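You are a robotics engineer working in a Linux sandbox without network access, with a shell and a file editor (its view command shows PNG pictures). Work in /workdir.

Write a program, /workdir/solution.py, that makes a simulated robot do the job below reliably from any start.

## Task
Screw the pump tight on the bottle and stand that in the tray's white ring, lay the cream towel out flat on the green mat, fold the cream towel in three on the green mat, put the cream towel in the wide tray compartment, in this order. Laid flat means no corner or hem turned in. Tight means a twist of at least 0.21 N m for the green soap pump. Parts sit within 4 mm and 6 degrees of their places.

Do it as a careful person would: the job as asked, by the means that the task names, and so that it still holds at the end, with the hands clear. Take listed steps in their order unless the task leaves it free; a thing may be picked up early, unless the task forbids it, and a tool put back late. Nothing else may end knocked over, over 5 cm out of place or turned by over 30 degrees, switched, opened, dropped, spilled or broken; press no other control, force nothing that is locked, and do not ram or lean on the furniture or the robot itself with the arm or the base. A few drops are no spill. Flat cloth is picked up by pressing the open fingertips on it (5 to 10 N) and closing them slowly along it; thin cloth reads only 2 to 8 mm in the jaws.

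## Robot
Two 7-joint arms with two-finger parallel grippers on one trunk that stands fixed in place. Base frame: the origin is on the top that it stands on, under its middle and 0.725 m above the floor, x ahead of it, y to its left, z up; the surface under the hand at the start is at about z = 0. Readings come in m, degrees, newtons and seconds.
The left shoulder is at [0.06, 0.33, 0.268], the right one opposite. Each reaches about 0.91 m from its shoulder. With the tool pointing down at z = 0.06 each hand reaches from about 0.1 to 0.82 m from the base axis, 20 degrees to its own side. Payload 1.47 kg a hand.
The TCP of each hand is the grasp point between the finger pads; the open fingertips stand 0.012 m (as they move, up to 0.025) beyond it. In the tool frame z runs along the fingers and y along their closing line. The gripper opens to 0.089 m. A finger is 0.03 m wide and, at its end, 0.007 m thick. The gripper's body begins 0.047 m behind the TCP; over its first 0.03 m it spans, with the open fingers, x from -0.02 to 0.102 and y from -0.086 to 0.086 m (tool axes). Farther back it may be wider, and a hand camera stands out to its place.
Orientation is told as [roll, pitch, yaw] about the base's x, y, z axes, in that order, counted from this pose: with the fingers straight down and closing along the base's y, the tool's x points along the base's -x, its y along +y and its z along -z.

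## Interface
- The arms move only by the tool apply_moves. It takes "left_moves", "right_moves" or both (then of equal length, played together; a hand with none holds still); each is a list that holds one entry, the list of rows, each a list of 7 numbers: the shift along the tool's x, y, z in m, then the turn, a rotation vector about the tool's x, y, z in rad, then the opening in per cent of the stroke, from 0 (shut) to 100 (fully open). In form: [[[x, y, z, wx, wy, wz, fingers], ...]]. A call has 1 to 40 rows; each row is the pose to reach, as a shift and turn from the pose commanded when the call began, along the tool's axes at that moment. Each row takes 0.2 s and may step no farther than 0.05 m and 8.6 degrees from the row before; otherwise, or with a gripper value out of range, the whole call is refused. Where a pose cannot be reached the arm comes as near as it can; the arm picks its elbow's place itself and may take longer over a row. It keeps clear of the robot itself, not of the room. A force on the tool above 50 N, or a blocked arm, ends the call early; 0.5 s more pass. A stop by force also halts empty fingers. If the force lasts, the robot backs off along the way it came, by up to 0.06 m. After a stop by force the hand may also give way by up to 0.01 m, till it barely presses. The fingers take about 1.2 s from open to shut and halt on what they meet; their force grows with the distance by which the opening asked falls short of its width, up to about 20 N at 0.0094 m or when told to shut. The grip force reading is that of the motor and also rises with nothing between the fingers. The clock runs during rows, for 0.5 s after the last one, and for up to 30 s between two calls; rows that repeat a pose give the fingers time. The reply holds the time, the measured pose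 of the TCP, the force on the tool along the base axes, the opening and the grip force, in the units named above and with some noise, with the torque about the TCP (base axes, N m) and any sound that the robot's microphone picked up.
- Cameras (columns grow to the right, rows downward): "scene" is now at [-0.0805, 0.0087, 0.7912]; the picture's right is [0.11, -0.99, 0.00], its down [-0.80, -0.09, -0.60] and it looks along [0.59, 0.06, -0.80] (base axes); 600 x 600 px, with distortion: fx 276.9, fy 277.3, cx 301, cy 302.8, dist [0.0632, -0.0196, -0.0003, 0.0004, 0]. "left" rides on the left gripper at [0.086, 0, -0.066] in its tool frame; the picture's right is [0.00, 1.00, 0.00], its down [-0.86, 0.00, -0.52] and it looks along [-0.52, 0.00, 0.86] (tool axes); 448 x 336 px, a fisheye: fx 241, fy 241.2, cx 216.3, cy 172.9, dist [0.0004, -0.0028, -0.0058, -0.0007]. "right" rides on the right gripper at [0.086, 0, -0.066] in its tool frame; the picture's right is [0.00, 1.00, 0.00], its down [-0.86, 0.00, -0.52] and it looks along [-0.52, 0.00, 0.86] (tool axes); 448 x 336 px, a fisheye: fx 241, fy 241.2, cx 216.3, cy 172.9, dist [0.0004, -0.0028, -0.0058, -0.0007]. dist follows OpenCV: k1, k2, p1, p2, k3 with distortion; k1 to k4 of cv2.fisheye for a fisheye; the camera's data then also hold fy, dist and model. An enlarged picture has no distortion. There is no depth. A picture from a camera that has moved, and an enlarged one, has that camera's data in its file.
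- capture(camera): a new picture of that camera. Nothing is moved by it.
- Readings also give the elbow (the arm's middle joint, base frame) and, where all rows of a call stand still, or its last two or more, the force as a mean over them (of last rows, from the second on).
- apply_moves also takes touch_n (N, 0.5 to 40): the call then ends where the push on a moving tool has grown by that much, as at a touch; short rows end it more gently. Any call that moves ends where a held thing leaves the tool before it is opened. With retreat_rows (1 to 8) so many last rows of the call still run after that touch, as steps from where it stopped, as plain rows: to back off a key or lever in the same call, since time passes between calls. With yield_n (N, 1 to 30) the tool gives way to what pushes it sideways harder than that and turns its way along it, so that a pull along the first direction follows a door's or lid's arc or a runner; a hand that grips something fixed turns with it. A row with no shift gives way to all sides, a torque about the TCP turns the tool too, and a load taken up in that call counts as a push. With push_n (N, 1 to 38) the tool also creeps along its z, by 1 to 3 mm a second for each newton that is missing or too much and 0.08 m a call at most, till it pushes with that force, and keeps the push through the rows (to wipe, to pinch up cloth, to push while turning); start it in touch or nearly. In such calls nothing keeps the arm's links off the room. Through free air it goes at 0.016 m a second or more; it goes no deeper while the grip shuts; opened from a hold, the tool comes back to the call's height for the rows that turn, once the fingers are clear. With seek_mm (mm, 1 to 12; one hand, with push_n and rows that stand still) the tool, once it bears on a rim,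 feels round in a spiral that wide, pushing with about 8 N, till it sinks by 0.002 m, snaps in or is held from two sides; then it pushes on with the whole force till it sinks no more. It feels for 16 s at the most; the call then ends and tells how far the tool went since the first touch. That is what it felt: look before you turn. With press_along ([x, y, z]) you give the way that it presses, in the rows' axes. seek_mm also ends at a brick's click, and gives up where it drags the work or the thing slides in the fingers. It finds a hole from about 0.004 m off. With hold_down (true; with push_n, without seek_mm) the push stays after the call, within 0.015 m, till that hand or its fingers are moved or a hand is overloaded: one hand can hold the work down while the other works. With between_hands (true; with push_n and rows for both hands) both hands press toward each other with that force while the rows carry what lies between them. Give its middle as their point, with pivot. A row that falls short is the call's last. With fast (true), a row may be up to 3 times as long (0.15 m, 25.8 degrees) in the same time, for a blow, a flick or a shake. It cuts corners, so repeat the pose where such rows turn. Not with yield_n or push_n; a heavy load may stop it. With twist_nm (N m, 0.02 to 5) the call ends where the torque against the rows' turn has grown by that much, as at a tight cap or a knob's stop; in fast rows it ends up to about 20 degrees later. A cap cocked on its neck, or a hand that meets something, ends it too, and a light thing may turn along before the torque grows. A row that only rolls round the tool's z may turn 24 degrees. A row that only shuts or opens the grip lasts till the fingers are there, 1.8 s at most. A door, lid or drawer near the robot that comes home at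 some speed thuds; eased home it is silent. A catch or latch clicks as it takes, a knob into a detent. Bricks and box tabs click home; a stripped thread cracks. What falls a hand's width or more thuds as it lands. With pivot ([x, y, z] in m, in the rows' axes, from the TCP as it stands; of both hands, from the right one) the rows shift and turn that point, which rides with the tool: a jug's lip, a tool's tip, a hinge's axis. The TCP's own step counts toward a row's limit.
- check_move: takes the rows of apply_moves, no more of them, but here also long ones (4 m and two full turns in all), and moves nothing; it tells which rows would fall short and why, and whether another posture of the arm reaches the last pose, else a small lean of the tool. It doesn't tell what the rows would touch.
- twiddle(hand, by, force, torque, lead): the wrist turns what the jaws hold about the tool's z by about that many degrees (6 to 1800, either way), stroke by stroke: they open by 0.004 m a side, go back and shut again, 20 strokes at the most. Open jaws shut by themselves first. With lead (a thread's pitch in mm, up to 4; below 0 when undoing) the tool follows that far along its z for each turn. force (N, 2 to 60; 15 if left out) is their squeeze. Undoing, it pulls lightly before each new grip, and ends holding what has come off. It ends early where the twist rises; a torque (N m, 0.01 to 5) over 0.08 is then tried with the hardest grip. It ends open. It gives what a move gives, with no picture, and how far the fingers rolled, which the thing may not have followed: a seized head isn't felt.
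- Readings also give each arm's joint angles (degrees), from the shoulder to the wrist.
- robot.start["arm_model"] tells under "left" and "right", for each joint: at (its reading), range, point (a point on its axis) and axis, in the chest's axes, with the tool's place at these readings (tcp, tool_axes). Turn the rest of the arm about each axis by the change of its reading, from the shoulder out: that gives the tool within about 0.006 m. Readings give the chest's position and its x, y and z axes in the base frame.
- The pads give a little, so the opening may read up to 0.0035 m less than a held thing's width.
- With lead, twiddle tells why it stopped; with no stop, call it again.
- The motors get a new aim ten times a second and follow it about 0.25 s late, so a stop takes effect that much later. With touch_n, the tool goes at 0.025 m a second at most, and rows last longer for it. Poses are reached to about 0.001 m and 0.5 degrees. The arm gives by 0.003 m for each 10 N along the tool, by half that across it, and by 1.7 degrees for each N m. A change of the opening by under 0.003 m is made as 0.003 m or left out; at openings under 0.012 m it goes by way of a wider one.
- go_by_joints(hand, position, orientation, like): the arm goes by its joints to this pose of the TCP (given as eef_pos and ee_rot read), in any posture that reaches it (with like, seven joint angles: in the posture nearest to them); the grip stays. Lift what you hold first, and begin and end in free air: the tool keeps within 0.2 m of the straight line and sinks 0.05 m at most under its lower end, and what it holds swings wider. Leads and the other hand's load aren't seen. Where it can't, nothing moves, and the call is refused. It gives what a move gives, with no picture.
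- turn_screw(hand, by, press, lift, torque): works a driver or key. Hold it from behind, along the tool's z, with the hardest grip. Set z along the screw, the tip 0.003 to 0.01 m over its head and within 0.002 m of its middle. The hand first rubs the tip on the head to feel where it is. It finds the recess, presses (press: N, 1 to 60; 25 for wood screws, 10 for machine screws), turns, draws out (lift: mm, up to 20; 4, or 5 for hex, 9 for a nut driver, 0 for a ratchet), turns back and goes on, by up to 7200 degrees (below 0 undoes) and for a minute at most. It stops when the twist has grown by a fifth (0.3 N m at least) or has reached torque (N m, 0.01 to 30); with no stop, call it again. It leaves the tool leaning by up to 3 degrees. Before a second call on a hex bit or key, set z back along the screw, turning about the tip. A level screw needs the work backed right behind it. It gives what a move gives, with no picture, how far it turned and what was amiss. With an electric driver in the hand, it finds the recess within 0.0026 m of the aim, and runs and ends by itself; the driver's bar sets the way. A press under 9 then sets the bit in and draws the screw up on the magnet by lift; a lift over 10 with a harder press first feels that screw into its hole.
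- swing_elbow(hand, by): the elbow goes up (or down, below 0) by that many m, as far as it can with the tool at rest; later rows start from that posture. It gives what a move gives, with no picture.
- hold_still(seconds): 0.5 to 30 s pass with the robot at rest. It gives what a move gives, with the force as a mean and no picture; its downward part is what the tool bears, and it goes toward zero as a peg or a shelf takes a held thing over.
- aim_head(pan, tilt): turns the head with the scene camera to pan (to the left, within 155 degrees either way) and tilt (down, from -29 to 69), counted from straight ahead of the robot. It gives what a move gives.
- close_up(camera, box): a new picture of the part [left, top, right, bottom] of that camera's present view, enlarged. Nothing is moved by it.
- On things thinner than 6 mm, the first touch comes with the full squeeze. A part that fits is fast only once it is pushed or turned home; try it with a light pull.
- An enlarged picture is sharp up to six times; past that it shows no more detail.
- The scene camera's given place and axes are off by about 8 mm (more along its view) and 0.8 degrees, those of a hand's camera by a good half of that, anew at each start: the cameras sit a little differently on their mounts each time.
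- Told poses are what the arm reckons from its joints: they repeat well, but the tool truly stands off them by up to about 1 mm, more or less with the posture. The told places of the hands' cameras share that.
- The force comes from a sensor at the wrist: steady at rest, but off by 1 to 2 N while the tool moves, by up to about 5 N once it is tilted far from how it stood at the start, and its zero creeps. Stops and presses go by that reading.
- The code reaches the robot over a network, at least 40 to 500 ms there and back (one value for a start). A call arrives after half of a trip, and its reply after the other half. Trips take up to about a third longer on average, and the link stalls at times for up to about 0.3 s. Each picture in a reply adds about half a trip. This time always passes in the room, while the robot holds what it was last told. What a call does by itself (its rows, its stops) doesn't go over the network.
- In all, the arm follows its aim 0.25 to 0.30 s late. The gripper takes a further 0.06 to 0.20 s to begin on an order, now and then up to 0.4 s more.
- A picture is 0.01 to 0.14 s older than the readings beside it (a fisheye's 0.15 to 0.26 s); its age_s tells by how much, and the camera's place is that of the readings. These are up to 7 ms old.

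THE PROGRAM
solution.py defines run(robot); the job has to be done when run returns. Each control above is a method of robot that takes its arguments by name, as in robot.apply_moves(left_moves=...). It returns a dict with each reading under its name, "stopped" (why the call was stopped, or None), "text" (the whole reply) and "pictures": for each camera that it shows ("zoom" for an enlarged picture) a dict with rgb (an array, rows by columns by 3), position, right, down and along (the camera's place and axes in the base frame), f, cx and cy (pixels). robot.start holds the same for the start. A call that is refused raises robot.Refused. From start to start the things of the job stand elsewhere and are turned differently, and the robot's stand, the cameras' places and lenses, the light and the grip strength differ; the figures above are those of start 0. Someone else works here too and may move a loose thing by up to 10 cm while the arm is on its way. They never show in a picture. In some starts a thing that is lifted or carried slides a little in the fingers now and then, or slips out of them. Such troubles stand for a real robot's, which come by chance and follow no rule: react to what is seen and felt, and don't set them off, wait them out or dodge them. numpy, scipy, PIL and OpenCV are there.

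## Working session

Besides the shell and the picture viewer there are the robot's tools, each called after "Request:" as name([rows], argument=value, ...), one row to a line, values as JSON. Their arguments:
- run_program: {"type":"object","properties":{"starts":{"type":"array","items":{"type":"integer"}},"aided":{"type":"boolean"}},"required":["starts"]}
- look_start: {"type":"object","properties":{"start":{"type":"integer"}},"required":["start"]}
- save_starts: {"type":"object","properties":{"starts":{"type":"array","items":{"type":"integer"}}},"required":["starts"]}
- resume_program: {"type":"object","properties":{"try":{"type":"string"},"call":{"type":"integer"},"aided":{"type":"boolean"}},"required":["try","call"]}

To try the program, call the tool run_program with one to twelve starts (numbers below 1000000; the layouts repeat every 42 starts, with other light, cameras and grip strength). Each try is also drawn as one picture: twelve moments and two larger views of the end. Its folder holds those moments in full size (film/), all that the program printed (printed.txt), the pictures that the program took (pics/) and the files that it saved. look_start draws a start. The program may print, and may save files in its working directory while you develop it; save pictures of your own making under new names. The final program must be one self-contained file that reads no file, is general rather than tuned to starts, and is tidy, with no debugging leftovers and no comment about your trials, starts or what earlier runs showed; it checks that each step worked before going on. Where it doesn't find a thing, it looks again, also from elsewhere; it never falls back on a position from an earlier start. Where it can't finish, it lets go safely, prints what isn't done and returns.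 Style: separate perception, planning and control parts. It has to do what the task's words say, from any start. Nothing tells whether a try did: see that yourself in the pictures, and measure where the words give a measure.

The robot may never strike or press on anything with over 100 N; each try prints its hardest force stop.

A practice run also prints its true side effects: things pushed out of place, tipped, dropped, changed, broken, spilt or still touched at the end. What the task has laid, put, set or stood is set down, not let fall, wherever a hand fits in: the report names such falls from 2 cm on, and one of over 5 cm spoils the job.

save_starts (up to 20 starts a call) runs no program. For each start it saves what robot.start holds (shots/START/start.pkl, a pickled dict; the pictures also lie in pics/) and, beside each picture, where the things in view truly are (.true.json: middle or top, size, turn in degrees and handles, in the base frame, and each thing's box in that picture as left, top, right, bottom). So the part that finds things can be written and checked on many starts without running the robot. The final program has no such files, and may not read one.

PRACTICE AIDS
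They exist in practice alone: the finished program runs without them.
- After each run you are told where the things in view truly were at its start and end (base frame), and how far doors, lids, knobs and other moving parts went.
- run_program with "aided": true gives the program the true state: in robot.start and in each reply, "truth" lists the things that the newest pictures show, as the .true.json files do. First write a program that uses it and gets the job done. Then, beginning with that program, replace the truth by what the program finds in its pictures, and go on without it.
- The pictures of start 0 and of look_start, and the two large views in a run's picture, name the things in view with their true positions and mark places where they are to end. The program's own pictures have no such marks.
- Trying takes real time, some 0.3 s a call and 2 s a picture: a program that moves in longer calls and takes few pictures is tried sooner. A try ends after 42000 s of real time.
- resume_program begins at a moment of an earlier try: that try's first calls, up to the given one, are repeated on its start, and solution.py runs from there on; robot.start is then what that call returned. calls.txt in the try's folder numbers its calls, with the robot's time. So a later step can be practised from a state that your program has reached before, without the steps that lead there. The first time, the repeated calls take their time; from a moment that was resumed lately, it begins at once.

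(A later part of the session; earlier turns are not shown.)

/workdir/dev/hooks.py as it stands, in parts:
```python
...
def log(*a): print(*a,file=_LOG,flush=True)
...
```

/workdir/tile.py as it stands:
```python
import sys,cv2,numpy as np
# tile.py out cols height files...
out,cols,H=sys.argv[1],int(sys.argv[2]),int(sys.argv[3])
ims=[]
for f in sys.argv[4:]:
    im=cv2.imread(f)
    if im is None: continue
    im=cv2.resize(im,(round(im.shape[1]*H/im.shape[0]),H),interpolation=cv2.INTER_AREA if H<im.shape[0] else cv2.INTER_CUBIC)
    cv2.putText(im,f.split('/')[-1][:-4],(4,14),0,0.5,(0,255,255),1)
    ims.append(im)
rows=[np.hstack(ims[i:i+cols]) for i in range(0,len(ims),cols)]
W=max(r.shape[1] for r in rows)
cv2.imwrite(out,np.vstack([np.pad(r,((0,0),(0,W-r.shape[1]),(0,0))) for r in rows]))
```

Request:
run_program(starts=[0,1,4,2,8,9,14,16,18], aided=true)

```text
start 0: the program ran to its end; ended at 97 s after 49 calls; force stops 0; side effects: none; picture: runs/010_start0/film.png
truly, at the start (base frame, m): washstand tray middle [0.563, -0.204, 0.01], turned 77.0 degrees; ribbed bottle middle [0.5, -0.164, 0.051], turned 77.0 degrees; green soap pump middle [0.625, -0.195, 0.02], turned -6.0 degrees; cream towel middle [0.355, 0.223, 0.018], its own corners [[0.265, 0.15, 0.007], [0.408, 0.131, 0.003], [0.484, 0.124, 0.003], [0.272, 0.19, 0.058]], 32% lying open; green mat top [0.385, 0.12, 0.0], turned -90.0 degrees; wide tray compartment top [0.571, -0.17, 0.005], turned 77.0 degrees; green soap pump head middle [0.638, -0.132, 0.018], slid to -0.0 (shut 0.0, open 0.009); blank module middle [0.285, 0.392, 0.016], turned -87.0 degrees; blue barred rocker middle [0.375, 0.433, 0.021], turned -90.0 degrees; red switch module middle [0.285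, 0.448, 0.018], turned -92.0 degrees; red barred rocker middle [0.375, 0.485, 0.021], turned -90.0 degrees
truly, at the end (base frame, m): washstand tray middle [0.563, -0.204, 0.01], turned 77.0 degrees; ribbed bottle middle [0.499, -0.16, 0.051], turned 125.0 degrees; green soap pump middle [0.499, -0.16, 0.059], turned -177.0 degrees; cream towel middle [0.355, 0.223, 0.018], its own corners [[0.265, 0.15, 0.007], [0.408, 0.131, 0.003], [0.484, 0.124, 0.003], [0.272, 0.19, 0.058]], 32% lying open; green mat top [0.385, 0.12, 0.0], turned -90.0 degrees; wide tray compartment top [0.571, -0.17, 0.005], turned 77.0 degrees; green soap pump head middle [0.493, -0.16, 0.123], slid to -0.0 (shut 0.0, open 0.009); blue barred rocker middle [0.375, 0.433, 0.021], turned -90.0 degrees; blank module middle [0.285, 0.392, 0.016], turned -87.0 degrees; red switch module middle [0.285, 0.448, 0.018], turned -92.0 degrees; red barred rocker middle [0.375, 0.485, 0.021], turned -90.0 degrees; rocker board middle [0.375, 0.485, 0.011], turned -90.0 degrees; yellow switch module middle [0.287, 0.504, 0.018], turned -86.0 degrees; yellow barred rocker middle [0.375, 0.537, 0.021], turned -90.0 degrees; socket guard middle [0.21, 0.47, 0.011], turned -105.0 degrees
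truly, parts that move: green soap pump head slides from 0 (shut) to 9 (open) mm: -0 at the start, -0 to -0 on the way, -0 at the end

start 1: the program ran to its end; ended at 90 s after 49 calls; force stops 0; side effects: none; picture: runs/010_start1/film.png
truly, at the start (base frame, m): washstand tray middle [0.544, -0.109, 0.01], turned -104.0 degrees; ribbed bottle middle [0.606, -0.15, 0.051], turned -104.0 degrees; green soap pump middle [0.482, -0.118, 0.02], turned 173.0 degrees; cream towel middle [0.158, -0.064, 0.019], its own corners [[0.213, -0.169, 0.007], [0.239, -0.072, 0.007], [0.27, 0.057, 0.006], [0.172, -0.147, 0.052]], 31% lying open; green mat top [0.18, -0.015, 0.0], turned 0.0 degrees; wide tray compartment top [0.536, -0.143, 0.005], turned -104.0 degrees; green soap pump head middle [0.468, -0.18, 0.018], slid to -0.0 (shut 0.0, open 0.009)
truly, at the end (base frame, m): washstand tray middle [0.544, -0.109, 0.01], turned -104.0 degrees; ribbed bottle middle [0.422, -0.108, 0.03], turned -9.0 degrees; green soap pump middle [0.424, -0.095, 0.03], turned -9.0 degrees; cream towel middle [0.158, -0.064, 0.019], its own corners [[0.213, -0.169, 0.007], [0.239, -0.072, 0.007], [0.27, 0.057, 0.006], [0.172, -0.147, 0.052]], 31% lying open; green mat top [0.18, -0.015, 0.0], turned 0.0 degrees; wide tray compartment top [0.535, -0.143, 0.005], turned -104.0 degrees; green soap pump head middle [0.429, -0.031, 0.025], slid to -0.0 (shut 0.0, open 0.009)
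truly, parts that move: green soap pump head slides from 0 (shut) to 9 (open) mm: -0 at the start, -0 to -0 on the way, -0 at the end

start 4: the program ran to its end; ended at 100 s after 49 calls; force stops 0; side effects: none; picture: runs/010_start4/film.png
truly, at the start (base frame, m): washstand tray middle [0.458, -0.25, 0.01], turned -72.0 degrees; ribbed bottle middle [0.532, -0.252, 0.051], turned -72.0 degrees; green soap pump middle [0.41, -0.29, 0.02], turned -155.0 degrees; cream towel middle [0.303, 0.183, 0.018], its own corners [[0.221, 0.103, 0.005], [0.326, 0.105, 0.006], [0.456, 0.119, 0.003], [0.226, 0.152, 0.056]], 31% lying open; green mat top [0.385, 0.12, 0.0], turned -90.0 degrees; wide tray compartment top [0.469, -0.284, 0.005], turned -72.0 degrees; green soap pump head middle [0.431, -0.351, 0.018], slid to -0.0 (shut 0.0, open 0.009); blank module middle [0.285, 0.392, 0.016], turned -87.0 degrees; blue barred rocker middle [0.375, 0.433, 0.021], turned -90.0 degrees; red switch module middle [0.285, 0.448, 0.018], turned -92.0 degrees; red barred rocker middle [0.375, 0.485, 0.021], turned -90.0 degrees; rocker board middle [0.375, 0.485, 0.011], turned -90.0 degrees
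truly, at the end (base frame, m): washstand tray middle [0.458, -0.25, 0.01], turned -72.0 degrees; ribbed bottle middle [0.545, -0.254, 0.051], turned -90.0 degrees; green soap pump middle [0.545, -0.254, 0.059], turned 64.0 degrees; cream towel middle [0.303, 0.183, 0.018], its own corners [[0.221, 0.103, 0.005], [0.326, 0.105, 0.006], [0.456, 0.119, 0.003], [0.226, 0.152, 0.056]], 31% lying open; green mat top [0.385, 0.12, 0.0], turned -90.0 degrees; wide tray compartment top [0.469, -0.284, 0.005], turned -72.0 degrees; green soap pump head middle [0.548, -0.248, 0.123], slid to -0.0 (shut 0.0, open 0.009); blue barred rocker middle [0.375, 0.433, 0.021], turned -90.0 degrees; blank module middle [0.285, 0.392, 0.016], turned -87.0 degrees; red switch module middle [0.285, 0.448, 0.018], turned -92.0 degrees; red barred rocker middle [0.375, 0.485, 0.021], turned -90.0 degrees; rocker board middle [0.375, 0.485, 0.011], turned -90.0 degrees; yellow switch module middle [0.287, 0.504, 0.018], turned -86.0 degrees; yellow barred rocker middle [0.375, 0.537, 0.021], turned -90.0 degrees; socket guard middle [0.21, 0.47, 0.011], turned -105.0 degrees
truly, parts that move: green soap pump head slides from 0 (shut) to 9 (open) mm: -0 at the start, -0 to -0 on the way, -0 at the end

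start 2: the program ran to its end; ended at 28 s after 13 calls; force stops 0; side effects: guest towel is still touched; picture: runs/010_start2/film.png
truly, at the start (base frame, m): washstand tray middle [0.34, -0.32, 0.01], turned -10.0 degrees; ribbed bottle middle [0.378, -0.256, 0.051], turned -10.0 degrees; green soap pump middle [0.352, -0.382, 0.02], turned -94.0 degrees; cream towel middle [0.335, 0.081, 0.019], its own corners [[0.229, 0.029, 0.005], [0.329, -0.005, 0.005], [0.463, -0.025, 0.004], [0.25, 0.072, 0.056]], 32% lying open; green mat top [0.385, 0.02, 0.0], turned -90.0 degrees; wide tray compartment top [0.375, -0.327, 0.005], turned -10.0 degrees; green soap pump head middle [0.416, -0.392, 0.018], slid to -0.0 (shut 0.0, open 0.009); blank module middle [0.285, 0.292, 0.016], turned -87.0 degrees; blue barred rocker middle [0.375, 0.333, 0.021], turned -90.0 degrees; red switch module middle [0.285, 0.348, 0.018], turned -92.0 degrees; red barred rocker middle [0.375, 0.385, 0.021], turned -90.0 degrees; rocker board middle [0.375, 0.385, 0.011], turned -90.0 degrees
truly, at the end (base frame, m): washstand tray middle [0.34, -0.32, 0.01], turned -10.0 degrees; ribbed bottle middle [0.378, -0.256, 0.051], turned -10.0 degrees; green soap pump middle [0.352, -0.382, 0.02], turned -94.0 degrees; cream towel middle [0.401, 0.151, 0.055], its own corners [[0.375, -0.079, 0.007], [0.432, 0.133, 0.003], [0.387, 0.272, 0.22], [0.328, 0.298, 0.005]], 44% lying open; green mat top [0.385, 0.02, 0.0], turned -90.0 degrees; wide tray compartment top [0.375, -0.327, 0.005], turned -10.0 degrees; blue barred rocker middle [0.375, 0.333, 0.021], turned -90.0 degrees; red barred rocker middle [0.375, 0.385, 0.021], turned -90.0 degrees; blank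 module middle [0.285, 0.292, 0.016], turned -87.0 degrees; red switch module middle [0.285, 0.348, 0.018], turned -92.0 degrees; rocker board middle [0.375, 0.385, 0.011], turned -90.0 degrees; yellow barred rocker middle [0.375, 0.437, 0.021], turned -90.0 degrees; yellow switch module middle [0.287, 0.404, 0.018], turned -86.0 degrees; socket guard middle [0.21, 0.37, 0.011], turned -105.0 degrees; blue switch module middle [0.286, 0.46, 0.018], turned -93.0 degrees; socket module middle [0.207, 0.448, 0.016], turned -86.0 degrees
truly, parts that move: green soap pump head slides from 0 (shut) to 9 (open) mm: -0 at the start, -0 to -0 on the way, -0 at the end

start 8: the program ran to its end; ended at 36 s after 13 calls; force stops 0; side effects: guest towel is still touched; picture: runs/010_start8/film.png
truly, at the start (base frame, m): washstand tray middle [0.453, -0.31, 0.01], turned 88.0 degrees; ribbed bottle middle [0.384, -0.282, 0.051], turned 88.0 degrees; green soap pump middle [0.512, -0.289, 0.02], turned 5.0 degrees; cream towel middle [0.363, 0.094, 0.019], its own corners [[0.247, 0.072, 0.007], [0.335, 0.012, 0.007], [0.457, -0.042, 0.006], [0.277, 0.103, 0.054]], 32% lying open; green mat top [0.385, 0.02, 0.0], turned -90.0 degrees; wide tray compartment top [0.454, -0.275, 0.005], turned 88.0 degrees; green soap pump head middle [0.512, -0.224, 0.018], slid to -0.0 (shut 0.0, open 0.009); blank module middle [0.285, 0.292, 0.016], turned -87.0 degrees; blue barred rocker middle [0.375, 0.333, 0.021], turned -90.0 degrees; red switch module middle [0.285, 0.348, 0.018], turned -92.0 degrees
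truly, at the end (base frame, m): washstand tray middle [0.453, -0.31, 0.01], turned 88.0 degrees; ribbed bottle middle [0.384, -0.282, 0.051], turned 88.0 degrees; green soap pump middle [0.512, -0.289, 0.02], turned 5.0 degrees; cream towel middle [0.405, 0.148, 0.059], its own corners [[0.431, -0.072, 0.007], [0.355, 0.075, 0.003], [0.393, 0.27, 0.228], [0.381, 0.169, 0.024]], 32% lying open; green mat top [0.385, 0.02, 0.0], turned -90.0 degrees; wide tray compartment top [0.454, -0.275, 0.005], turned 88.0 degrees; blue barred rocker middle [0.375, 0.333, 0.021], turned -90.0 degrees; red barred rocker middle [0.375, 0.385, 0.021], turned -90.0 degrees; blank module middle [0.285, 0.292, 0.016], turned -87.0 degrees; red switch module middle [0.285, 0.348, 0.018], turned -92.0 degrees; rocker board middle [0.375, 0.385, 0.011], turned -90.0 degrees; yellow barred rocker middle [0.375, 0.437, 0.021], turned -90.0 degrees; yellow switch module middle [0.287, 0.404, 0.018], turned -86.0 degrees; blue switch module middle [0.286, 0.46, 0.018], turned -93.0 degrees; socket guard middle [0.21, 0.37, 0.011], turned -105.0 degrees; green soap pump head middle [0.512, -0.224, 0.018], slid to -0.0 (shut 0.0, open 0.009)
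truly, parts that move: green soap pump head slides from 0 (shut) to 9 (open) mm: -0 at the start, -0 to -0 on the way, -0 at the end

start 9: the program ran to its end; ended at 28 s after 13 calls; force stops 0; side effects: guest towel is still touched; picture: runs/010_start9/film.png
truly, at the start (base frame, m): washstand tray middle [0.458, -0.331, 0.01], turned 80.0 degrees; ribbed bottle middle [0.394, -0.294, 0.051], turned 80.0 degrees; green soap pump middle [0.519, -0.319, 0.02], turned -4.0 degrees; cream towel middle [0.394, 0.088, 0.018], its own corners [[0.287, 0.07, 0.003], [0.376, 0.007, 0.005], [0.495, -0.04, 0.005], [0.317, 0.092, 0.061]], 31% lying open; green mat top [0.385, 0.02, 0.0], turned -90.0 degrees; wide tray compartment top [0.464, -0.296, 0.005], turned 80.0 degrees; green soap pump head middle [0.529, -0.255, 0.018], slid to -0.0 (shut 0.0, open 0.009); blank module middle [0.285, 0.292, 0.016], turned -87.0 degrees; blue barred rocker middle [0.375, 0.333, 0.021], turned -90.0 degrees; red switch module middle [0.285, 0.348, 0.018], turned -92.0 degrees
truly, at the end (base frame, m): washstand tray middle [0.458, -0.331, 0.01], turned 80.0 degrees; ribbed bottle middle [0.394, -0.294, 0.051], turned 80.0 degrees; green soap pump middle [0.519, -0.319, 0.02], turned -4.0 degrees; cream towel middle [0.39, 0.157, 0.058], its own corners [[0.399, -0.07, 0.008], [0.398, 0.159, 0.003], [0.389, 0.275, 0.224], [0.325, 0.286, 0.004]], 35% lying open; green mat top [0.385, 0.02, 0.0], turned -90.0 degrees; wide tray compartment top [0.464, -0.296, 0.005], turned 80.0 degrees; blue barred rocker middle [0.375, 0.333, 0.021], turned -90.0 degrees; red barred rocker middle [0.375, 0.385, 0.021], turned -90.0 degrees; blank module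 middle [0.285, 0.292, 0.016], turned -87.0 degrees; red switch module middle [0.285, 0.348, 0.018], turned -92.0 degrees; rocker board middle [0.375, 0.385, 0.011], turned -90.0 degrees; yellow barred rocker middle [0.375, 0.437, 0.021], turned -90.0 degrees; yellow switch module middle [0.287, 0.404, 0.018], turned -86.0 degrees; blue switch module middle [0.286, 0.46, 0.018], turned -93.0 degrees; socket guard middle [0.21, 0.37, 0.011], turned -105.0 degrees; socket module middle [0.207, 0.448, 0.016], turned -86.0 degrees
truly, parts that move: green soap pump head slides from 0 (shut) to 9 (open) mm: -0 at the start, -0 to -0 on the way, -0 at the end

start 14: the program ran to its end; ended at 36 s after 13 calls; force stops 0; side effects: guest towel is still touched; picture: runs/010_start14/film.png
truly, at the start (base frame, m): washstand tray middle [0.465, -0.316, 0.01], turned 134.0 degrees; ribbed bottle middle [0.397, -0.347, 0.051], turned 134.0 degrees; green soap pump middle [0.491, -0.26, 0.02], turned 51.0 degrees; cream towel middle [0.361, 0.114, 0.019], its own corners [[0.258, 0.058, 0.007], [0.358, 0.027, 0.007], [0.483, 0.002, 0.006], [0.277, 0.106, 0.055]], 32% lying open; green mat top [0.385, 0.02, 0.0], turned -90.0 degrees; wide tray compartment top [0.441, -0.291, 0.005], turned 134.0 degrees; green soap pump head middle [0.445, -0.215, 0.018], slid to -0.0 (shut 0.0, open 0.009); blank module middle [0.285, 0.292, 0.016], turned -87.0 degrees; blue barred rocker middle [0.375, 0.333, 0.021], turned -90.0 degrees; red switch module middle [0.285, 0.348, 0.018], turned -92.0 degrees
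truly, at the end (base frame, m): washstand tray middle [0.465, -0.316, 0.01], turned 134.0 degrees; ribbed bottle middle [0.397, -0.347, 0.051], turned 134.0 degrees; green soap pump middle [0.491, -0.26, 0.02], turned 51.0 degrees; cream towel middle [0.421, 0.166, 0.062], its own corners [[0.484, 0.005, 0.007], [0.387, 0.028, 0.017], [0.391, 0.275, 0.219], [0.468, 0.258, 0.025]], 27% lying open; green mat top [0.385, 0.02, 0.0], turned -90.0 degrees; wide tray compartment top [0.441, -0.291, 0.005], turned 134.0 degrees; blue barred rocker middle [0.375, 0.333, 0.021], turned -90.0 degrees; red barred rocker middle [0.375, 0.385, 0.021], turned -90.0 degrees; blank module middle [0.285, 0.292, 0.016], turned -87.0 degrees; red switch module middle [0.285, 0.348, 0.018], turned -92.0 degrees; rocker board middle [0.375, 0.385, 0.011], turned -90.0 degrees; yellow barred rocker middle [0.375, 0.437, 0.021], turned -90.0 degrees; yellow switch module middle [0.287, 0.404, 0.018], turned -86.0 degrees; green soap pump head middle [0.445, -0.215, 0.018], slid to -0.0 (shut 0.0, open 0.009); blue switch module middle [0.286, 0.46, 0.018], turned -93.0 degrees; socket guard middle [0.21, 0.37, 0.011], turned -105.0 degrees
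truly, parts that move: green soap pump head slides from 0 (shut) to 9 (open) mm: -0 at the start, -0 to -0 on the way, -0 at the end

start 16: the program ran to its end; ended at 31 s after 13 calls; force stops 0; side effects: guest towel is still touched; picture: runs/010_start16/film.png
truly, at the start (base frame, m): washstand tray middle [0.316, -0.343, 0.01], turned 75.0 degrees; ribbed bottle middle [0.255, -0.301, 0.051], turned 75.0 degrees; green soap pump middle [0.378, -0.337, 0.02], turned -9.0 degrees; cream towel middle [0.322, 0.087, 0.019], its own corners [[0.212, 0.043, 0.006], [0.347, -0.014, 0.003], [0.434, -0.03, 0.007], [0.236, 0.094, 0.062]], 32% lying open; green mat top [0.385, 0.02, 0.0], turned -90.0 degrees; wide tray compartment top [0.325, -0.31, 0.005], turned 75.0 degrees; green soap pump head middle [0.393, -0.275, 0.018], slid to -0.0 (shut 0.0, open 0.009); blue barred rocker middle [0.375, 0.333, 0.021], turned -90.0 degrees; blank module middle [0.285, 0.292, 0.016], turned -87.0 degrees; red barred rocker middle [0.375, 0.385, 0.021], turned -90.0 degrees; red switch module middle [0.285, 0.348, 0.018], turned -92.0 degrees; rocker board middle [0.375, 0.385, 0.011], turned -90.0 degrees
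truly, at the end (base frame, m): washstand tray middle [0.316, -0.343, 0.01], turned 75.0 degrees; ribbed bottle middle [0.255, -0.301, 0.051], turned 75.0 degrees; green soap pump middle [0.378, -0.337, 0.02], turned -9.0 degrees; cream towel middle [0.414, 0.167, 0.058], its own corners [[0.453, -0.04, 0.006], [0.338, 0.078, 0.003], [0.39, 0.275, 0.225], [0.493, 0.206, 0.046]], 32% lying open; green mat top [0.385, 0.02, 0.0], turned -90.0 degrees; wide tray compartment top [0.325, -0.31, 0.005], turned 75.0 degrees; blue barred rocker middle [0.375, 0.333, 0.021], turned -90.0 degrees; red barred rocker middle [0.375, 0.385, 0.021], turned -90.0 degrees; blank module middle [0.285, 0.292, 0.016], turned -87.0 degrees; red switch module middle [0.285, 0.348, 0.018], turned -92.0 degrees; rocker board middle [0.375, 0.385, 0.011], turned -90.0 degrees; yellow barred rocker middle [0.375, 0.437, 0.021], turned -90.0 degrees; yellow switch module middle [0.287, 0.404, 0.018], turned -86.0 degrees; blue switch module middle [0.286, 0.46, 0.018], turned -93.0 degrees; socket guard middle [0.21, 0.37, 0.011], turned -105.0 degrees; green soap pump head middle [0.393, -0.275, 0.018], slid to -0.0 (shut 0.0, open 0.009)
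truly, parts that move: green soap pump head slides from 0 (shut) to 9 (open) mm: -0 at the start, -0 to -0 on the way, -0 at the end

start 18: the program ran to its end; ended at 27 s after 13 calls; force stops 0; side effects: none; picture: runs/010_start18/film.png
truly, at the start (base frame, m): washstand tray middle [0.494, -0.329, 0.01], turned 58.0 degrees; ribbed bottle middle [0.447, -0.271, 0.051], turned 58.0 degrees; green soap pump middle [0.555, -0.34, 0.02], turned -25.0 degrees; cream towel middle [0.387, 0.004, 0.019], its own corners [[0.271, 0.008, 0.006], [0.343, -0.062, 0.004], [0.456, -0.145, 0.007], [0.309, 0.035, 0.055]], 31% lying open; green mat top [0.385, 0.02, 0.0], turned -90.0 degrees; wide tray compartment top [0.512, -0.299, 0.005], turned 58.0 degrees; green soap pump head middle [0.588, -0.284, 0.018], slid to -0.0 (shut 0.0, open 0.009); blue barred rocker middle [0.375, 0.333, 0.021], turned -90.0 degrees; blank module middle [0.285, 0.292, 0.016], turned -87.0 degrees; red barred rocker middle [0.375, 0.385, 0.021], turned -90.0 degrees; red switch module middle [0.285, 0.348, 0.018], turned -92.0 degrees; rocker board middle [0.375, 0.385, 0.011], turned -90.0 degrees; yellow barred rocker middle [0.375, 0.437, 0.021], turned -90.0 degrees; yellow switch module middle [0.287, 0.404, 0.018], turned -86.0 degrees; socket guard middle [0.21, 0.37, 0.011], turned -105.0 degrees
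truly, at the end (base frame, m): washstand tray middle [0.492, -0.32, 0.01], turned 56.0 degrees; ribbed bottle middle [0.448, -0.26, 0.051], turned 56.0 degrees; green soap pump middle [0.554, -0.334, 0.02], turned -27.0 degrees; cream towel middle [0.388, 0.005, 0.019], its own corners [[0.271, 0.008, 0.006], [0.343, -0.062, 0.005], [0.46, -0.138, 0.007], [0.309, 0.035, 0.055]], 31% lying open; green mat top [0.385, 0.02, 0.0], turned -90.0 degrees; wide tray compartment top [0.511, -0.291, 0.005], turned 56.0 degrees; blue barred rocker middle [0.375, 0.333, 0.021], turned -90.0 degrees; red barred rocker middle [0.375, 0.385, 0.021], turned -90.0 degrees; blank module middle [0.285, 0.292, 0.016], turned -87.0 degrees; red switch module middle [0.285, 0.348, 0.018], turned -92.0 degrees; rocker board middle [0.375, 0.385, 0.011], turned -90.0 degrees; yellow barred rocker middle [0.375, 0.437, 0.021], turned -90.0 degrees; yellow switch module middle [0.287, 0.404, 0.018], turned -86.0 degrees; blue switch module middle [0.286, 0.46, 0.018], turned -93.0 degrees; socket guard middle [0.21, 0.37, 0.011], turned -105.0 degrees; socket module middle [0.207, 0.448, 0.016], turned -86.0 degrees
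truly, parts that move: green soap pump head slides from 0 (shut) to 9 (open) mm: -0 at the start, -0 to -0 on the way, -0 at the end
```

```bash
cd /workdir; cut -c1-190 runs/010_start0/log.txt | sed -n 5,75p | grep -v 'ribbed bottle' ; python3 tile.py v/a.png 4 336 runs/010_start0/p*.png
```

```text
#5 apply  t=14.5/45 r p=[0.6286,-0.1565,0.0354] r=[0.0,-20.0,-95.8] F=[0.0,-0.5,0.7] T=[0.11,0.0,0.0] g=0.0488/0.0
#6 apply  t=16.1/51 r p=[0.6294,-0.1558,0.0354] r=[0.0,-20.0,-95.8] F=[-0.3,-0.3,0.7] T=[0.07,-0.01,0.01] g=0.0289/19.8
    green soap pump [0.625, -0.195, 0.02] yaw -6.0 tilt 90 {}
#7 apply  t=17.9/59 r p=[0.6282,-0.1563,0.234] r=[-0.1,-19.9,-96.2] F=[0.0,0.1,-0.2] T=[0.0,-0.01,0.0] g=0.0285/19.9
    green soap pump [0.624, -0.195, 0.22] yaw -6.0 tilt 88 {}
#8 capture {'camera': 'right'}
#9 go_by  t=21.8/80 r p=[0.4965,-0.1789,0.2264] r=[-0.2,70.2,-105.4] F=[-1.7,-0.2,-2.5] T=[0.32,-0.18,-0.23] g=0.0285/19.6
insert yaw 255 [   4.   -2.  -11.  139.   82.   70. -135.]
#10 apply  t=22.8/84 r p=[0.4953,-0.1791,0.1949] r=[0.1,69.8,-104.7] F=[-1.3,-0.3,-2.4] T=[0.31,-0.14,-0.15] g=0.0285/20.2
    green soap pump [0.499, -0.166, 0.156] yaw -1.0 tilt 2 {}
#11 capture {'camera': 'right'}
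#12 apply  t=24.8/95 r p=[0.4966,-0.1791,0.1178] r=[0.1,69.9,-105.1] F=[-1.4,0.0,-2.2] T=[0.28,-0.16,-0.2] g=0.0285/19.8
    green soap pump [0.5, -0.166, 0.079] yaw -1.0 tilt 2 {}
#13 capture {'camera': 'right'}
#14 apply {'touch_n': 2.5} t=26.7/106 r p=[0.4968,-0.1785,0.1105] r=[-0.1,69.9,-105.2] F=[-1.7,-0.3,-1.0] T=[0.29,-0.15,-0.21] g=0.0285/20.5
      >> ["stopped in row 4 (right hand): the force on the tool changed by as much as was asked; the commanded pose now lies on the row's line, as far along as the tool got"]
    green soap pump [0.5, -0.166, 0.071] yaw -1.0 tilt 2 {}
#15 apply  t=28.3/112 r p=[0.4968,-0.1786,0.1104] r=[0.0,69.9,-105.2] F=[-1.5,0.0,-2.0] T=[0.26,-0.16,-0.21] g=0.0629/0.0
    green soap pump [0.501, -0.159, 0.071] yaw -5.0 tilt 18 {}
#16 apply  t=31.1/121 r p=[0.4811,-0.2335,0.2449] r=[0.0,70.2,-104.8] F=[-1.5,-0.2,-2.1] T=[0.29,-0.16,-0.2] g=0.0629/0.1
    green soap pump [0.501, -0.159, 0.071] yaw -5.0 tilt 18 {}
#17 close_up {'camera': 'right', 'box': [149, 177, 283, 312]}
#18 go_by  t=33.9/131 r p=[0.5008,-0.1639,0.2397] r=[-0.2,-0.2,-14.9] F=[0.1,0.2,-0.3] T=[-0.02,0.01,0.0] g=0.0629/0.0
#19 apply  t=35.5/136 r p=[0.4995,-0.1636,0.1217] r=[0.2,0.3,-15.0] F=[-0.2,-0.1,-0.2] T=[0.01,-0.03,0.0] g=0.0888/0.1
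#20 capture {'camera': 'right'}
#21 apply  t=37.8/146 r p=[0.4993,-0.1637,0.1218] r=[0.2,0.2,-15.0] F=[-0.1,-0.1,0.0] T=[0.0,-0.01,0.0] g=0.03/20.0
    green soap pump [0.498, -0.167, 0.072] yaw 4.0 tilt 6 {}
#22 apply {'push_n': 3,'twist_nm': 0.2} t=42.1/169 r p=[0.5001,-0.1636,0.116] r=[-0.2,-0.1,164.7] F=[1.1,-0.7,3.3] T=[-0.13,-0.04,0.01] g=0.0292/20.0
    green soap pump [0.5, -0.163, 0.065] yaw -176.0 tilt 3 {}
#23 capture {'camera': 'right'}
#24 apply  t=44.6/179 r p=[0.4991,-0.164,0.1144] r=[-0.1,-0.2,164.7] F=[0.2,0.0,0.0] T=[0.0,0.02,-0.01] g=0.0888/0.0
#25 apply  t=47.1/187 r p=[0.4988,-0.1639,0.1139] r=[0.0,0.1,-14.4] F=[-0.3,0.2,-0.5] T=[-0.04,-0.04,-0.01] g=0.0888/0.0
#26 apply  t=48.2/190 r p=[0.501,-0.1598,0.1148] r=[0.0,0.1,-15.2] F=[-0.2,0.1,-0.1] T=[-0.01,-0.03,0.0] g=0.0888/0.1
#27 apply  t=50.1/198 r p=[0.501,-0.1598,0.1149] r=[0.0,0.1,-15.2] F=[-0.2,0.1,-0.1] T=[0.0,-0.03,0.0] g=0.0289/20.1
    green soap pump [0.501, -0.16, 0.064] yaw -176.0 tilt 0 {}
#28 apply {'push_n': 3,'twist_nm': 0.2} t=54.3/219 r p=[0.5012,-0.1596,0.1133] r=[-0.3,0.2,164.5] F=[1.1,0.4,2.2] T=[0.0,-0.12,0.01] g=0.0289/19.8
    green soap pump [0.501, -0.16, 0.063] yaw 4.0 tilt 0 {}
#29 apply  t=56.1/225 r p=[0.501,-0.1596,0.1116] r=[-0.1,-0.2,164.5] F=[-0.2,0.0,0.1] T=[0.0,-0.03,-0.01] g=0.0884/0.0
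#30 apply  t=58.8/234 r p=[0.5014,-0.1599,0.1124] r=[0.3,0.3,-14.9] F=[0.2,0.2,-0.3] T=[-0.02,0.03,0.01] g=0.0884/0.1
#31 apply  t=59.8/237 r p=[0.5014,-0.1588,0.1134] r=[0.0,-0.4,-14.8] F=[0.2,0.1,0.1] T=[0.0,0.02,0.0] g=0.0884/0.0
#32 apply  t=61.8/243 r p=[0.5012,-0.159,0.1139] r=[0.0,-0.4,-14.8] F=[-0.1,-0.1,-0.3] T=[0.02,-0.02,0.0] g=0.0289/19.5
    green soap pump [0.501, -0.159, 0.063] yaw 4.0 tilt 0 {}
#33 apply {'push_n': 3,'twist_nm': 0.2} t=66.0/264 r p=[0.5007,-0.1589,0.1114] r=[0.3,0.0,165.0] F=[-1.0,-0.9,3.0] T=[0.01,0.13,0.01] g=0.0289/19.8
    green soap pump [0.5, -0.16, 0.061] yaw -176.0 tilt 1 {}
#34 apply  t=67.7/270 r p=[0.5008,-0.1586,0.11] r=[0.3,0.1,165.2] F=[0.1,0.1,-0.2] T=[-0.01,0.01,0.0] g=0.0884/0.1
#35 apply  t=70.5/277 r p=[0.5011,-0.159,0.1103] r=[-0.1,-0.1,-15.0] F=[0.0,0.3,-0.2] T=[-0.05,-0.01,0.01] g=0.0884/0.0
#36 apply  t=71.5/281 r p=[0.4999,-0.1598,0.1127] r=[-0.1,-0.2,-15.0] F=[-0.1,0.2,-0.2] T=[-0.03,-0.03,0.0] g=0.0884/0.0
#37 apply  t=73.5/287 r p=[0.4999,-0.1598,0.1125] r=[-0.1,-0.2,-15.0] F=[-0.1,0.0,0.0] T=[-0.01,-0.02,0.0] g=0.0289/19.4
    green soap pump [0.5, -0.16, 0.061] yaw -176.0 tilt 0 {}
#38 apply {'push_n': 3,'twist_nm': 0.2} t=77.7/310 r p=[0.4993,-0.1587,0.1106] r=[0.0,-0.2,164.8] F=[-1.5,0.6,3.2] T=[0.09,0.1,0.02] g=0.0289/20.3
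    green soap pump [0.499, -0.159, 0.059] yaw 4.0 tilt 0 {}
#39 apply  t=79.7/315 r p=[0.5,-0.1601,0.1097] r=[-0.2,0.1,164.9] F=[-0.2,0.1,-0.2] T=[0.0,-0.03,0.0] g=0.0888/0.1
#40 apply  t=82.2/321 r p=[0.4995,-0.1599,0.1095] r=[0.2,-0.1,-15.2] F=[0.2,0.2,0.3] T=[-0.03,0.02,0.0] g=0.0888/0.1
#41 apply  t=83.2/323 r p=[0.4997,-0.1597,0.1105] r=[0.1,-0.2,-15.2] F=[0.3,0.2,0.1] T=[-0.03,0.04,0.0] g=0.0888/0.0
#42 apply  t=85.2/328 r p=[0.4995,-0.1593,0.1104] r=[-0.3,0.0,-15.0] F=[-0.2,0.1,0.5] T=[-0.02,0.03,0.0] g=0.0289/19.6
    green soap pump [0.499, -0.159, 0.059] yaw 3.0 tilt 0 {}
```

View /workdir/v/a.png

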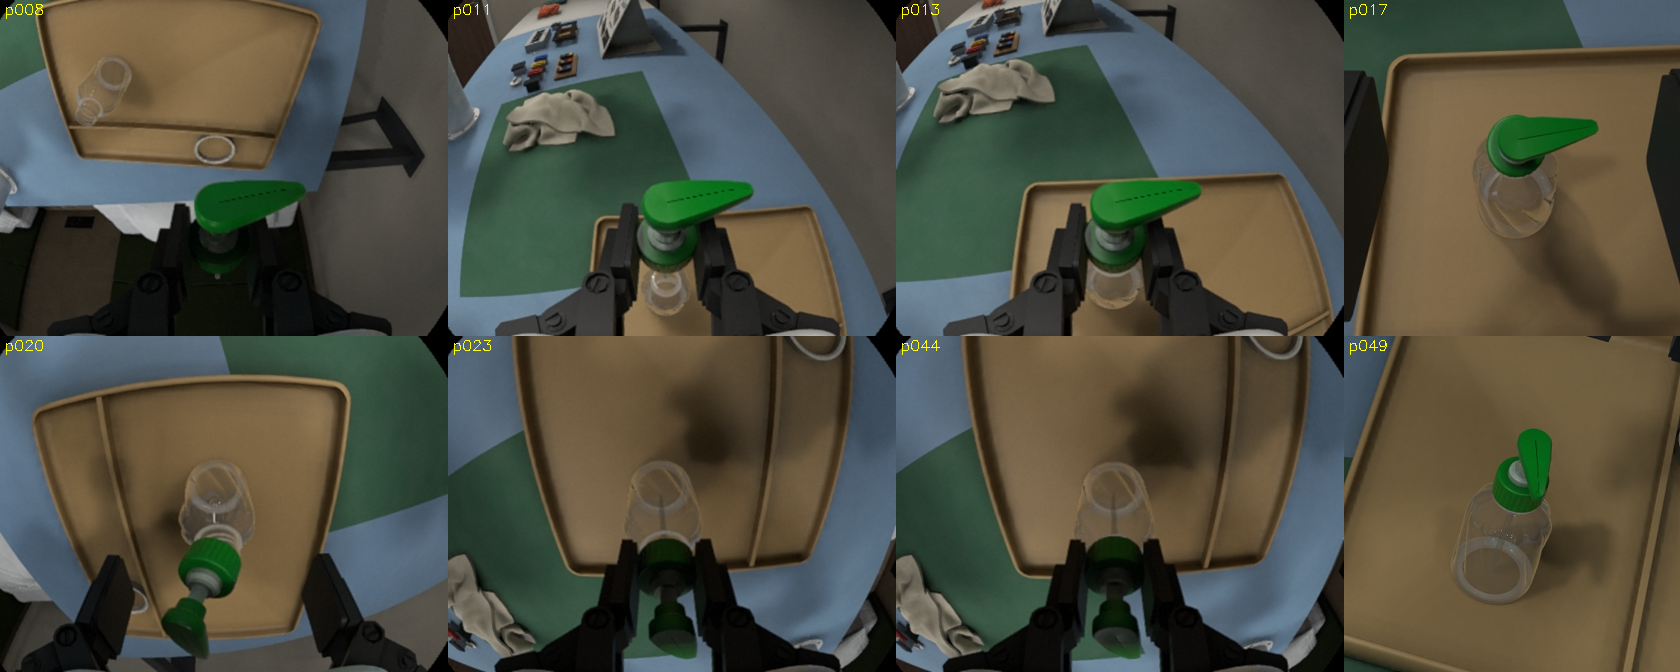

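```bash
cd /workdir; for s in 0 4 1; do echo == $s; python3 - <<EOF
import re
L=open('runs/010_start$s/log.txt').read().split('\n')
last=''
for i,l in enumerate(L):
    if l.startswith('#') and ' p=' in l: last=l
    if 'green soap pump' in l:
        m=re.search(r'(#\d+).* (p=\S+) r=\S+ (F=\S+) (T=\S+)',last)
        if int(m.group(1)[1:])>=12 and ('push' in last or int(m.group(1)[1:])<22): print(*m.groups(),l.split('pump')[1][:-3],'|',L[i+1].split('bottle')[1][:-3])
EOF
done; for s in 2 8 9 14 16; do grep bearing runs/010_start$s/log.txt | cut -c1-60 | tr '\n' ' '; echo; cp runs/010_start$s/p013.png v/s$s.png;  cp runs/010_start$s/p010.png v/t$s.png; done; ls runs/010_start2; python3 tile.py v/a.png 5 300 v/t{2,8,9,14,16}.png v/s{2,8,9,14,16}.png
```

```text
== 0
#12 p=[0.4966,-0.1791,0.1178] F=[-1.4,0.0,-2.2] T=[0.28,-0.16,-0.2]  [0.5, -0.166, 0.079] yaw -1.0 tilt 2 |  [0.5, -0.164, 0.051] yaw 77.0 tilt 0
#14 p=[0.4968,-0.1785,0.1105] F=[-1.7,-0.3,-1.0] T=[0.29,-0.15,-0.21]  [0.5, -0.166, 0.071] yaw -1.0 tilt 2 |  [0.5, -0.164, 0.051] yaw 77.0 tilt 0
#15 p=[0.4968,-0.1786,0.1104] F=[-1.5,0.0,-2.0] T=[0.26,-0.16,-0.21]  [0.501, -0.159, 0.071] yaw -5.0 tilt 18 |  [0.5, -0.164, 0.051] yaw 77.0 tilt 0
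#16 p=[0.4811,-0.2335,0.2449] F=[-1.5,-0.2,-2.1] T=[0.29,-0.16,-0.2]  [0.501, -0.159, 0.071] yaw -5.0 tilt 18 |  [0.5, -0.164, 0.051] yaw 77.0 tilt 0
#21 p=[0.4993,-0.1637,0.1218] F=[-0.1,-0.1,0.0] T=[0.0,-0.01,0.0]  [0.498, -0.167, 0.072] yaw 4.0 tilt 6 |  [0.497, -0.169, 0.051] yaw 74.0 tilt 1
#22 p=[0.5001,-0.1636,0.116] F=[1.1,-0.7,3.3] T=[-0.13,-0.04,0.01]  [0.5, -0.163, 0.065] yaw -176.0 tilt 3 |  [0.5, -0.162, 0.052] yaw 14.0 tilt 3
#28 p=[0.5012,-0.1596,0.1133] F=[1.1,0.4,2.2] T=[0.0,-0.12,0.01]  [0.501, -0.16, 0.063] yaw 4.0 tilt 0 |  [0.501, -0.16, 0.051] yaw -12.0 tilt 0
#33 p=[0.5007,-0.1589,0.1114] F=[-1.0,-0.9,3.0] T=[0.01,0.13,0.01]  [0.5, -0.16, 0.061] yaw -176.0 tilt 1 |  [0.5, -0.16, 0.051] yaw -27.0 tilt 1
#38 p=[0.4993,-0.1587,0.1106] F=[-1.5,0.6,3.2] T=[0.09,0.1,0.02]  [0.499, -0.159, 0.059] yaw 4.0 tilt 0 |  [0.499, -0.159, 0.051] yaw -55.0 tilt 0
#43 p=[0.4992,-0.1586,0.1101] F=[-0.4,1.6,2.3] T=[0.15,0.02,0.02]  [0.499, -0.159, 0.059] yaw -177.0 tilt 0 |  [0.499, -0.159, 0.051] yaw 125.0 tilt 0
== 4
#12 p=[0.5218,-0.2414,0.117] F=[2.3,0.1,-2.3] T=[-0.2,-0.09,-0.24]  [0.532, -0.252, 0.078] yaw -117.0 tilt 0 |  [0.532, -0.252, 0.051] yaw -72.0 tilt 0
#14 p=[0.5212,-0.2417,0.104] F=[2.3,0.1,-1.8] T=[-0.24,-0.12,-0.26]  [0.531, -0.253, 0.065] yaw -117.0 tilt 0 |  [0.531, -0.253, 0.051] yaw -72.0 tilt 0
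#15 p=[0.5212,-0.2418,0.104] F=[2.5,0.0,-2.3] T=[-0.22,-0.1,-0.25]  [0.531, -0.253, 0.065] yaw -117.0 tilt 0 |  [0.531, -0.253, 0.051] yaw -72.0 tilt 0
#16 p=[0.4814,-0.2016,0.2454] F=[2.4,-0.1,-2.3] T=[-0.22,-0.11,-0.25]  [0.531, -0.253, 0.065] yaw -117.0 tilt 0 |  [0.531, -0.253, 0.051] yaw -72.0 tilt 0
#21 p=[0.5298,-0.2525,0.1162] F=[0.2,-0.1,0.1] T=[0.0,0.02,0.0]  [0.531, -0.252, 0.065] yaw -117.0 tilt 1 |  [0.531, -0.252, 0.051] yaw -72.0 tilt 1
#22 p=[0.5339,-0.2522,0.1141] F=[0.7,1.0,8.5] T=[-0.11,-0.06,0.02]  [0.533, -0.253, 0.063] yaw 63.0 tilt 1 |  [0.533, -0.253, 0.051] yaw -79.0 tilt 1
#28 p=[0.5353,-0.2515,0.1115] F=[0.2,1.0,10.2] T=[-0.06,0.0,0.0]  [0.535, -0.253, 0.061] yaw -117.0 tilt 1 |  [0.535, -0.253, 0.051] yaw -86.0 tilt 1
#33 p=[0.5394,-0.2515,0.1095] F=[-0.7,0.5,10.5] T=[-0.08,0.1,0.03]  [0.539, -0.252, 0.059] yaw 63.0 tilt 1 |  [0.539, -0.252, 0.051] yaw -98.0 tilt 1
#38 p=[0.5429,-0.2511,0.1094] F=[-0.2,-0.2,10.1] T=[0.0,0.1,0.08]  [0.543, -0.252, 0.059] yaw -116.0 tilt 0 |  [0.543, -0.252, 0.051] yaw 89.0 tilt 0
#43 p=[0.5456,-0.2524,0.1099] F=[-0.1,0.0,10.0] T=[-0.04,0.05,0.04]  [0.545, -0.253, 0.059] yaw 64.0 tilt 0 |  [0.545, -0.253, 0.051] yaw -90.0 tilt 0
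== 1
#12 p=[0.592,-0.1466,0.1161] F=[0.6,-0.8,-0.6] T=[0.02,-0.01,0.08]  [0.607, -0.152, 0.077] yaw -89.0 tilt 0 |  [0.606, -0.15, 0.051] yaw -104.0 tilt 0
#14 p=[0.5921,-0.1465,0.1108] F=[1.0,-1.0,0.2] T=[0.04,0.06,0.08]  [0.607, -0.152, 0.072] yaw -89.0 tilt 0 |  [0.606, -0.15, 0.051] yaw -104.0 tilt 0
#15 p=[0.5921,-0.1464,0.1108] F=[1.1,-0.9,-0.2] T=[0.04,0.06,0.09]  [0.572, -0.115, 0.072] yaw -98.0 tilt 22 |  [0.575, -0.118, 0.052] yaw -86.0 tilt 4
#16 p=[0.5357,-0.1315,0.2451] F=[1.0,-1.0,-0.7] T=[0.03,-0.04,0.1]  [0.514, -0.088, 0.03] yaw -122.0 tilt 102 |  [0.526, -0.094, 0.032] yaw -120.0 tilt 102
#21 p=[0.5234,-0.1114,0.0886] F=[5.4,-3.9,9.5] T=[-0.16,-0.16,0.04]  [0.484, -0.09, 0.029] yaw -122.0 tilt 102 |  [0.495, -0.098, 0.032] yaw -120.0 tilt 102
#22 p=[0.5172,-0.1094,0.0803] F=[-0.2,0.4,0.5] T=[-0.03,0.01,0.01]  [0.489, -0.092, 0.031] yaw -127.0 tilt 90 |  [0.5, -0.101, 0.031] yaw -127.0 tilt 90
#28 p=[0.4988,-0.0985,0.0773] F=[2.8,-2.0,6.9] T=[-0.15,-0.07,0.05]  [0.463, -0.089, 0.03] yaw -141.0 tilt 90 |  [0.472, -0.1, 0.031] yaw -141.0 tilt 90
#33 p=[0.4704,-0.1033,0.0795] F=[1.4,-2.2,7.2] T=[-0.16,-0.05,0.04]  [0.456, -0.095, 0.03] yaw -149.0 tilt 90 |  [0.462, -0.107, 0.031] yaw -143.0 tilt 90
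#38 p=[0.4604,-0.1068,0.0778] F=[1.0,-2.2,5.6] T=[-0.14,0.02,0.04]  [0.447, -0.097, 0.03] yaw -2.0 tilt 91 |  [0.447, -0.11, 0.03] yaw -1.0 tilt 91
#43 p=[0.4388,-0.1094,0.0788] F=[0.6,-1.5,7.5] T=[-0.14,0.0,0.03]  [0.433, -0.096, 0.03] yaw -8.0 tilt 90 |  [0.431, -0.11, 0.03] yaw -8.0 tilt 90
0->1 bearing 28.940012692839357 d 110.51552487307646 3 -119. 0->1 bearing 73.52311860631202 
0->1 bearing 74.53878225955809 d 96.14662565964667 3 178.264 0->1 bearing 119.4614749709679 
0->1 bearing 61.0816519568137 d 98.44036527550664 3 -166.228 0->1 bearing 81.99527114270714 
0->1 bearing 34.08887161571663 d 108.21287327022856 3 -118.0 0->1 bearing -157.7703789087622 
0->1 bearing 38.31309067381764 d 102.94262426579456 3 -126.9 0->1 bearing 138.39713291933975 
calls.txt
film
film.png
log.txt
p008.pkl
p008.png
p010.pkl
p010.png
p013.pkl
p013.png
pics
printed.txt
solution.py
```

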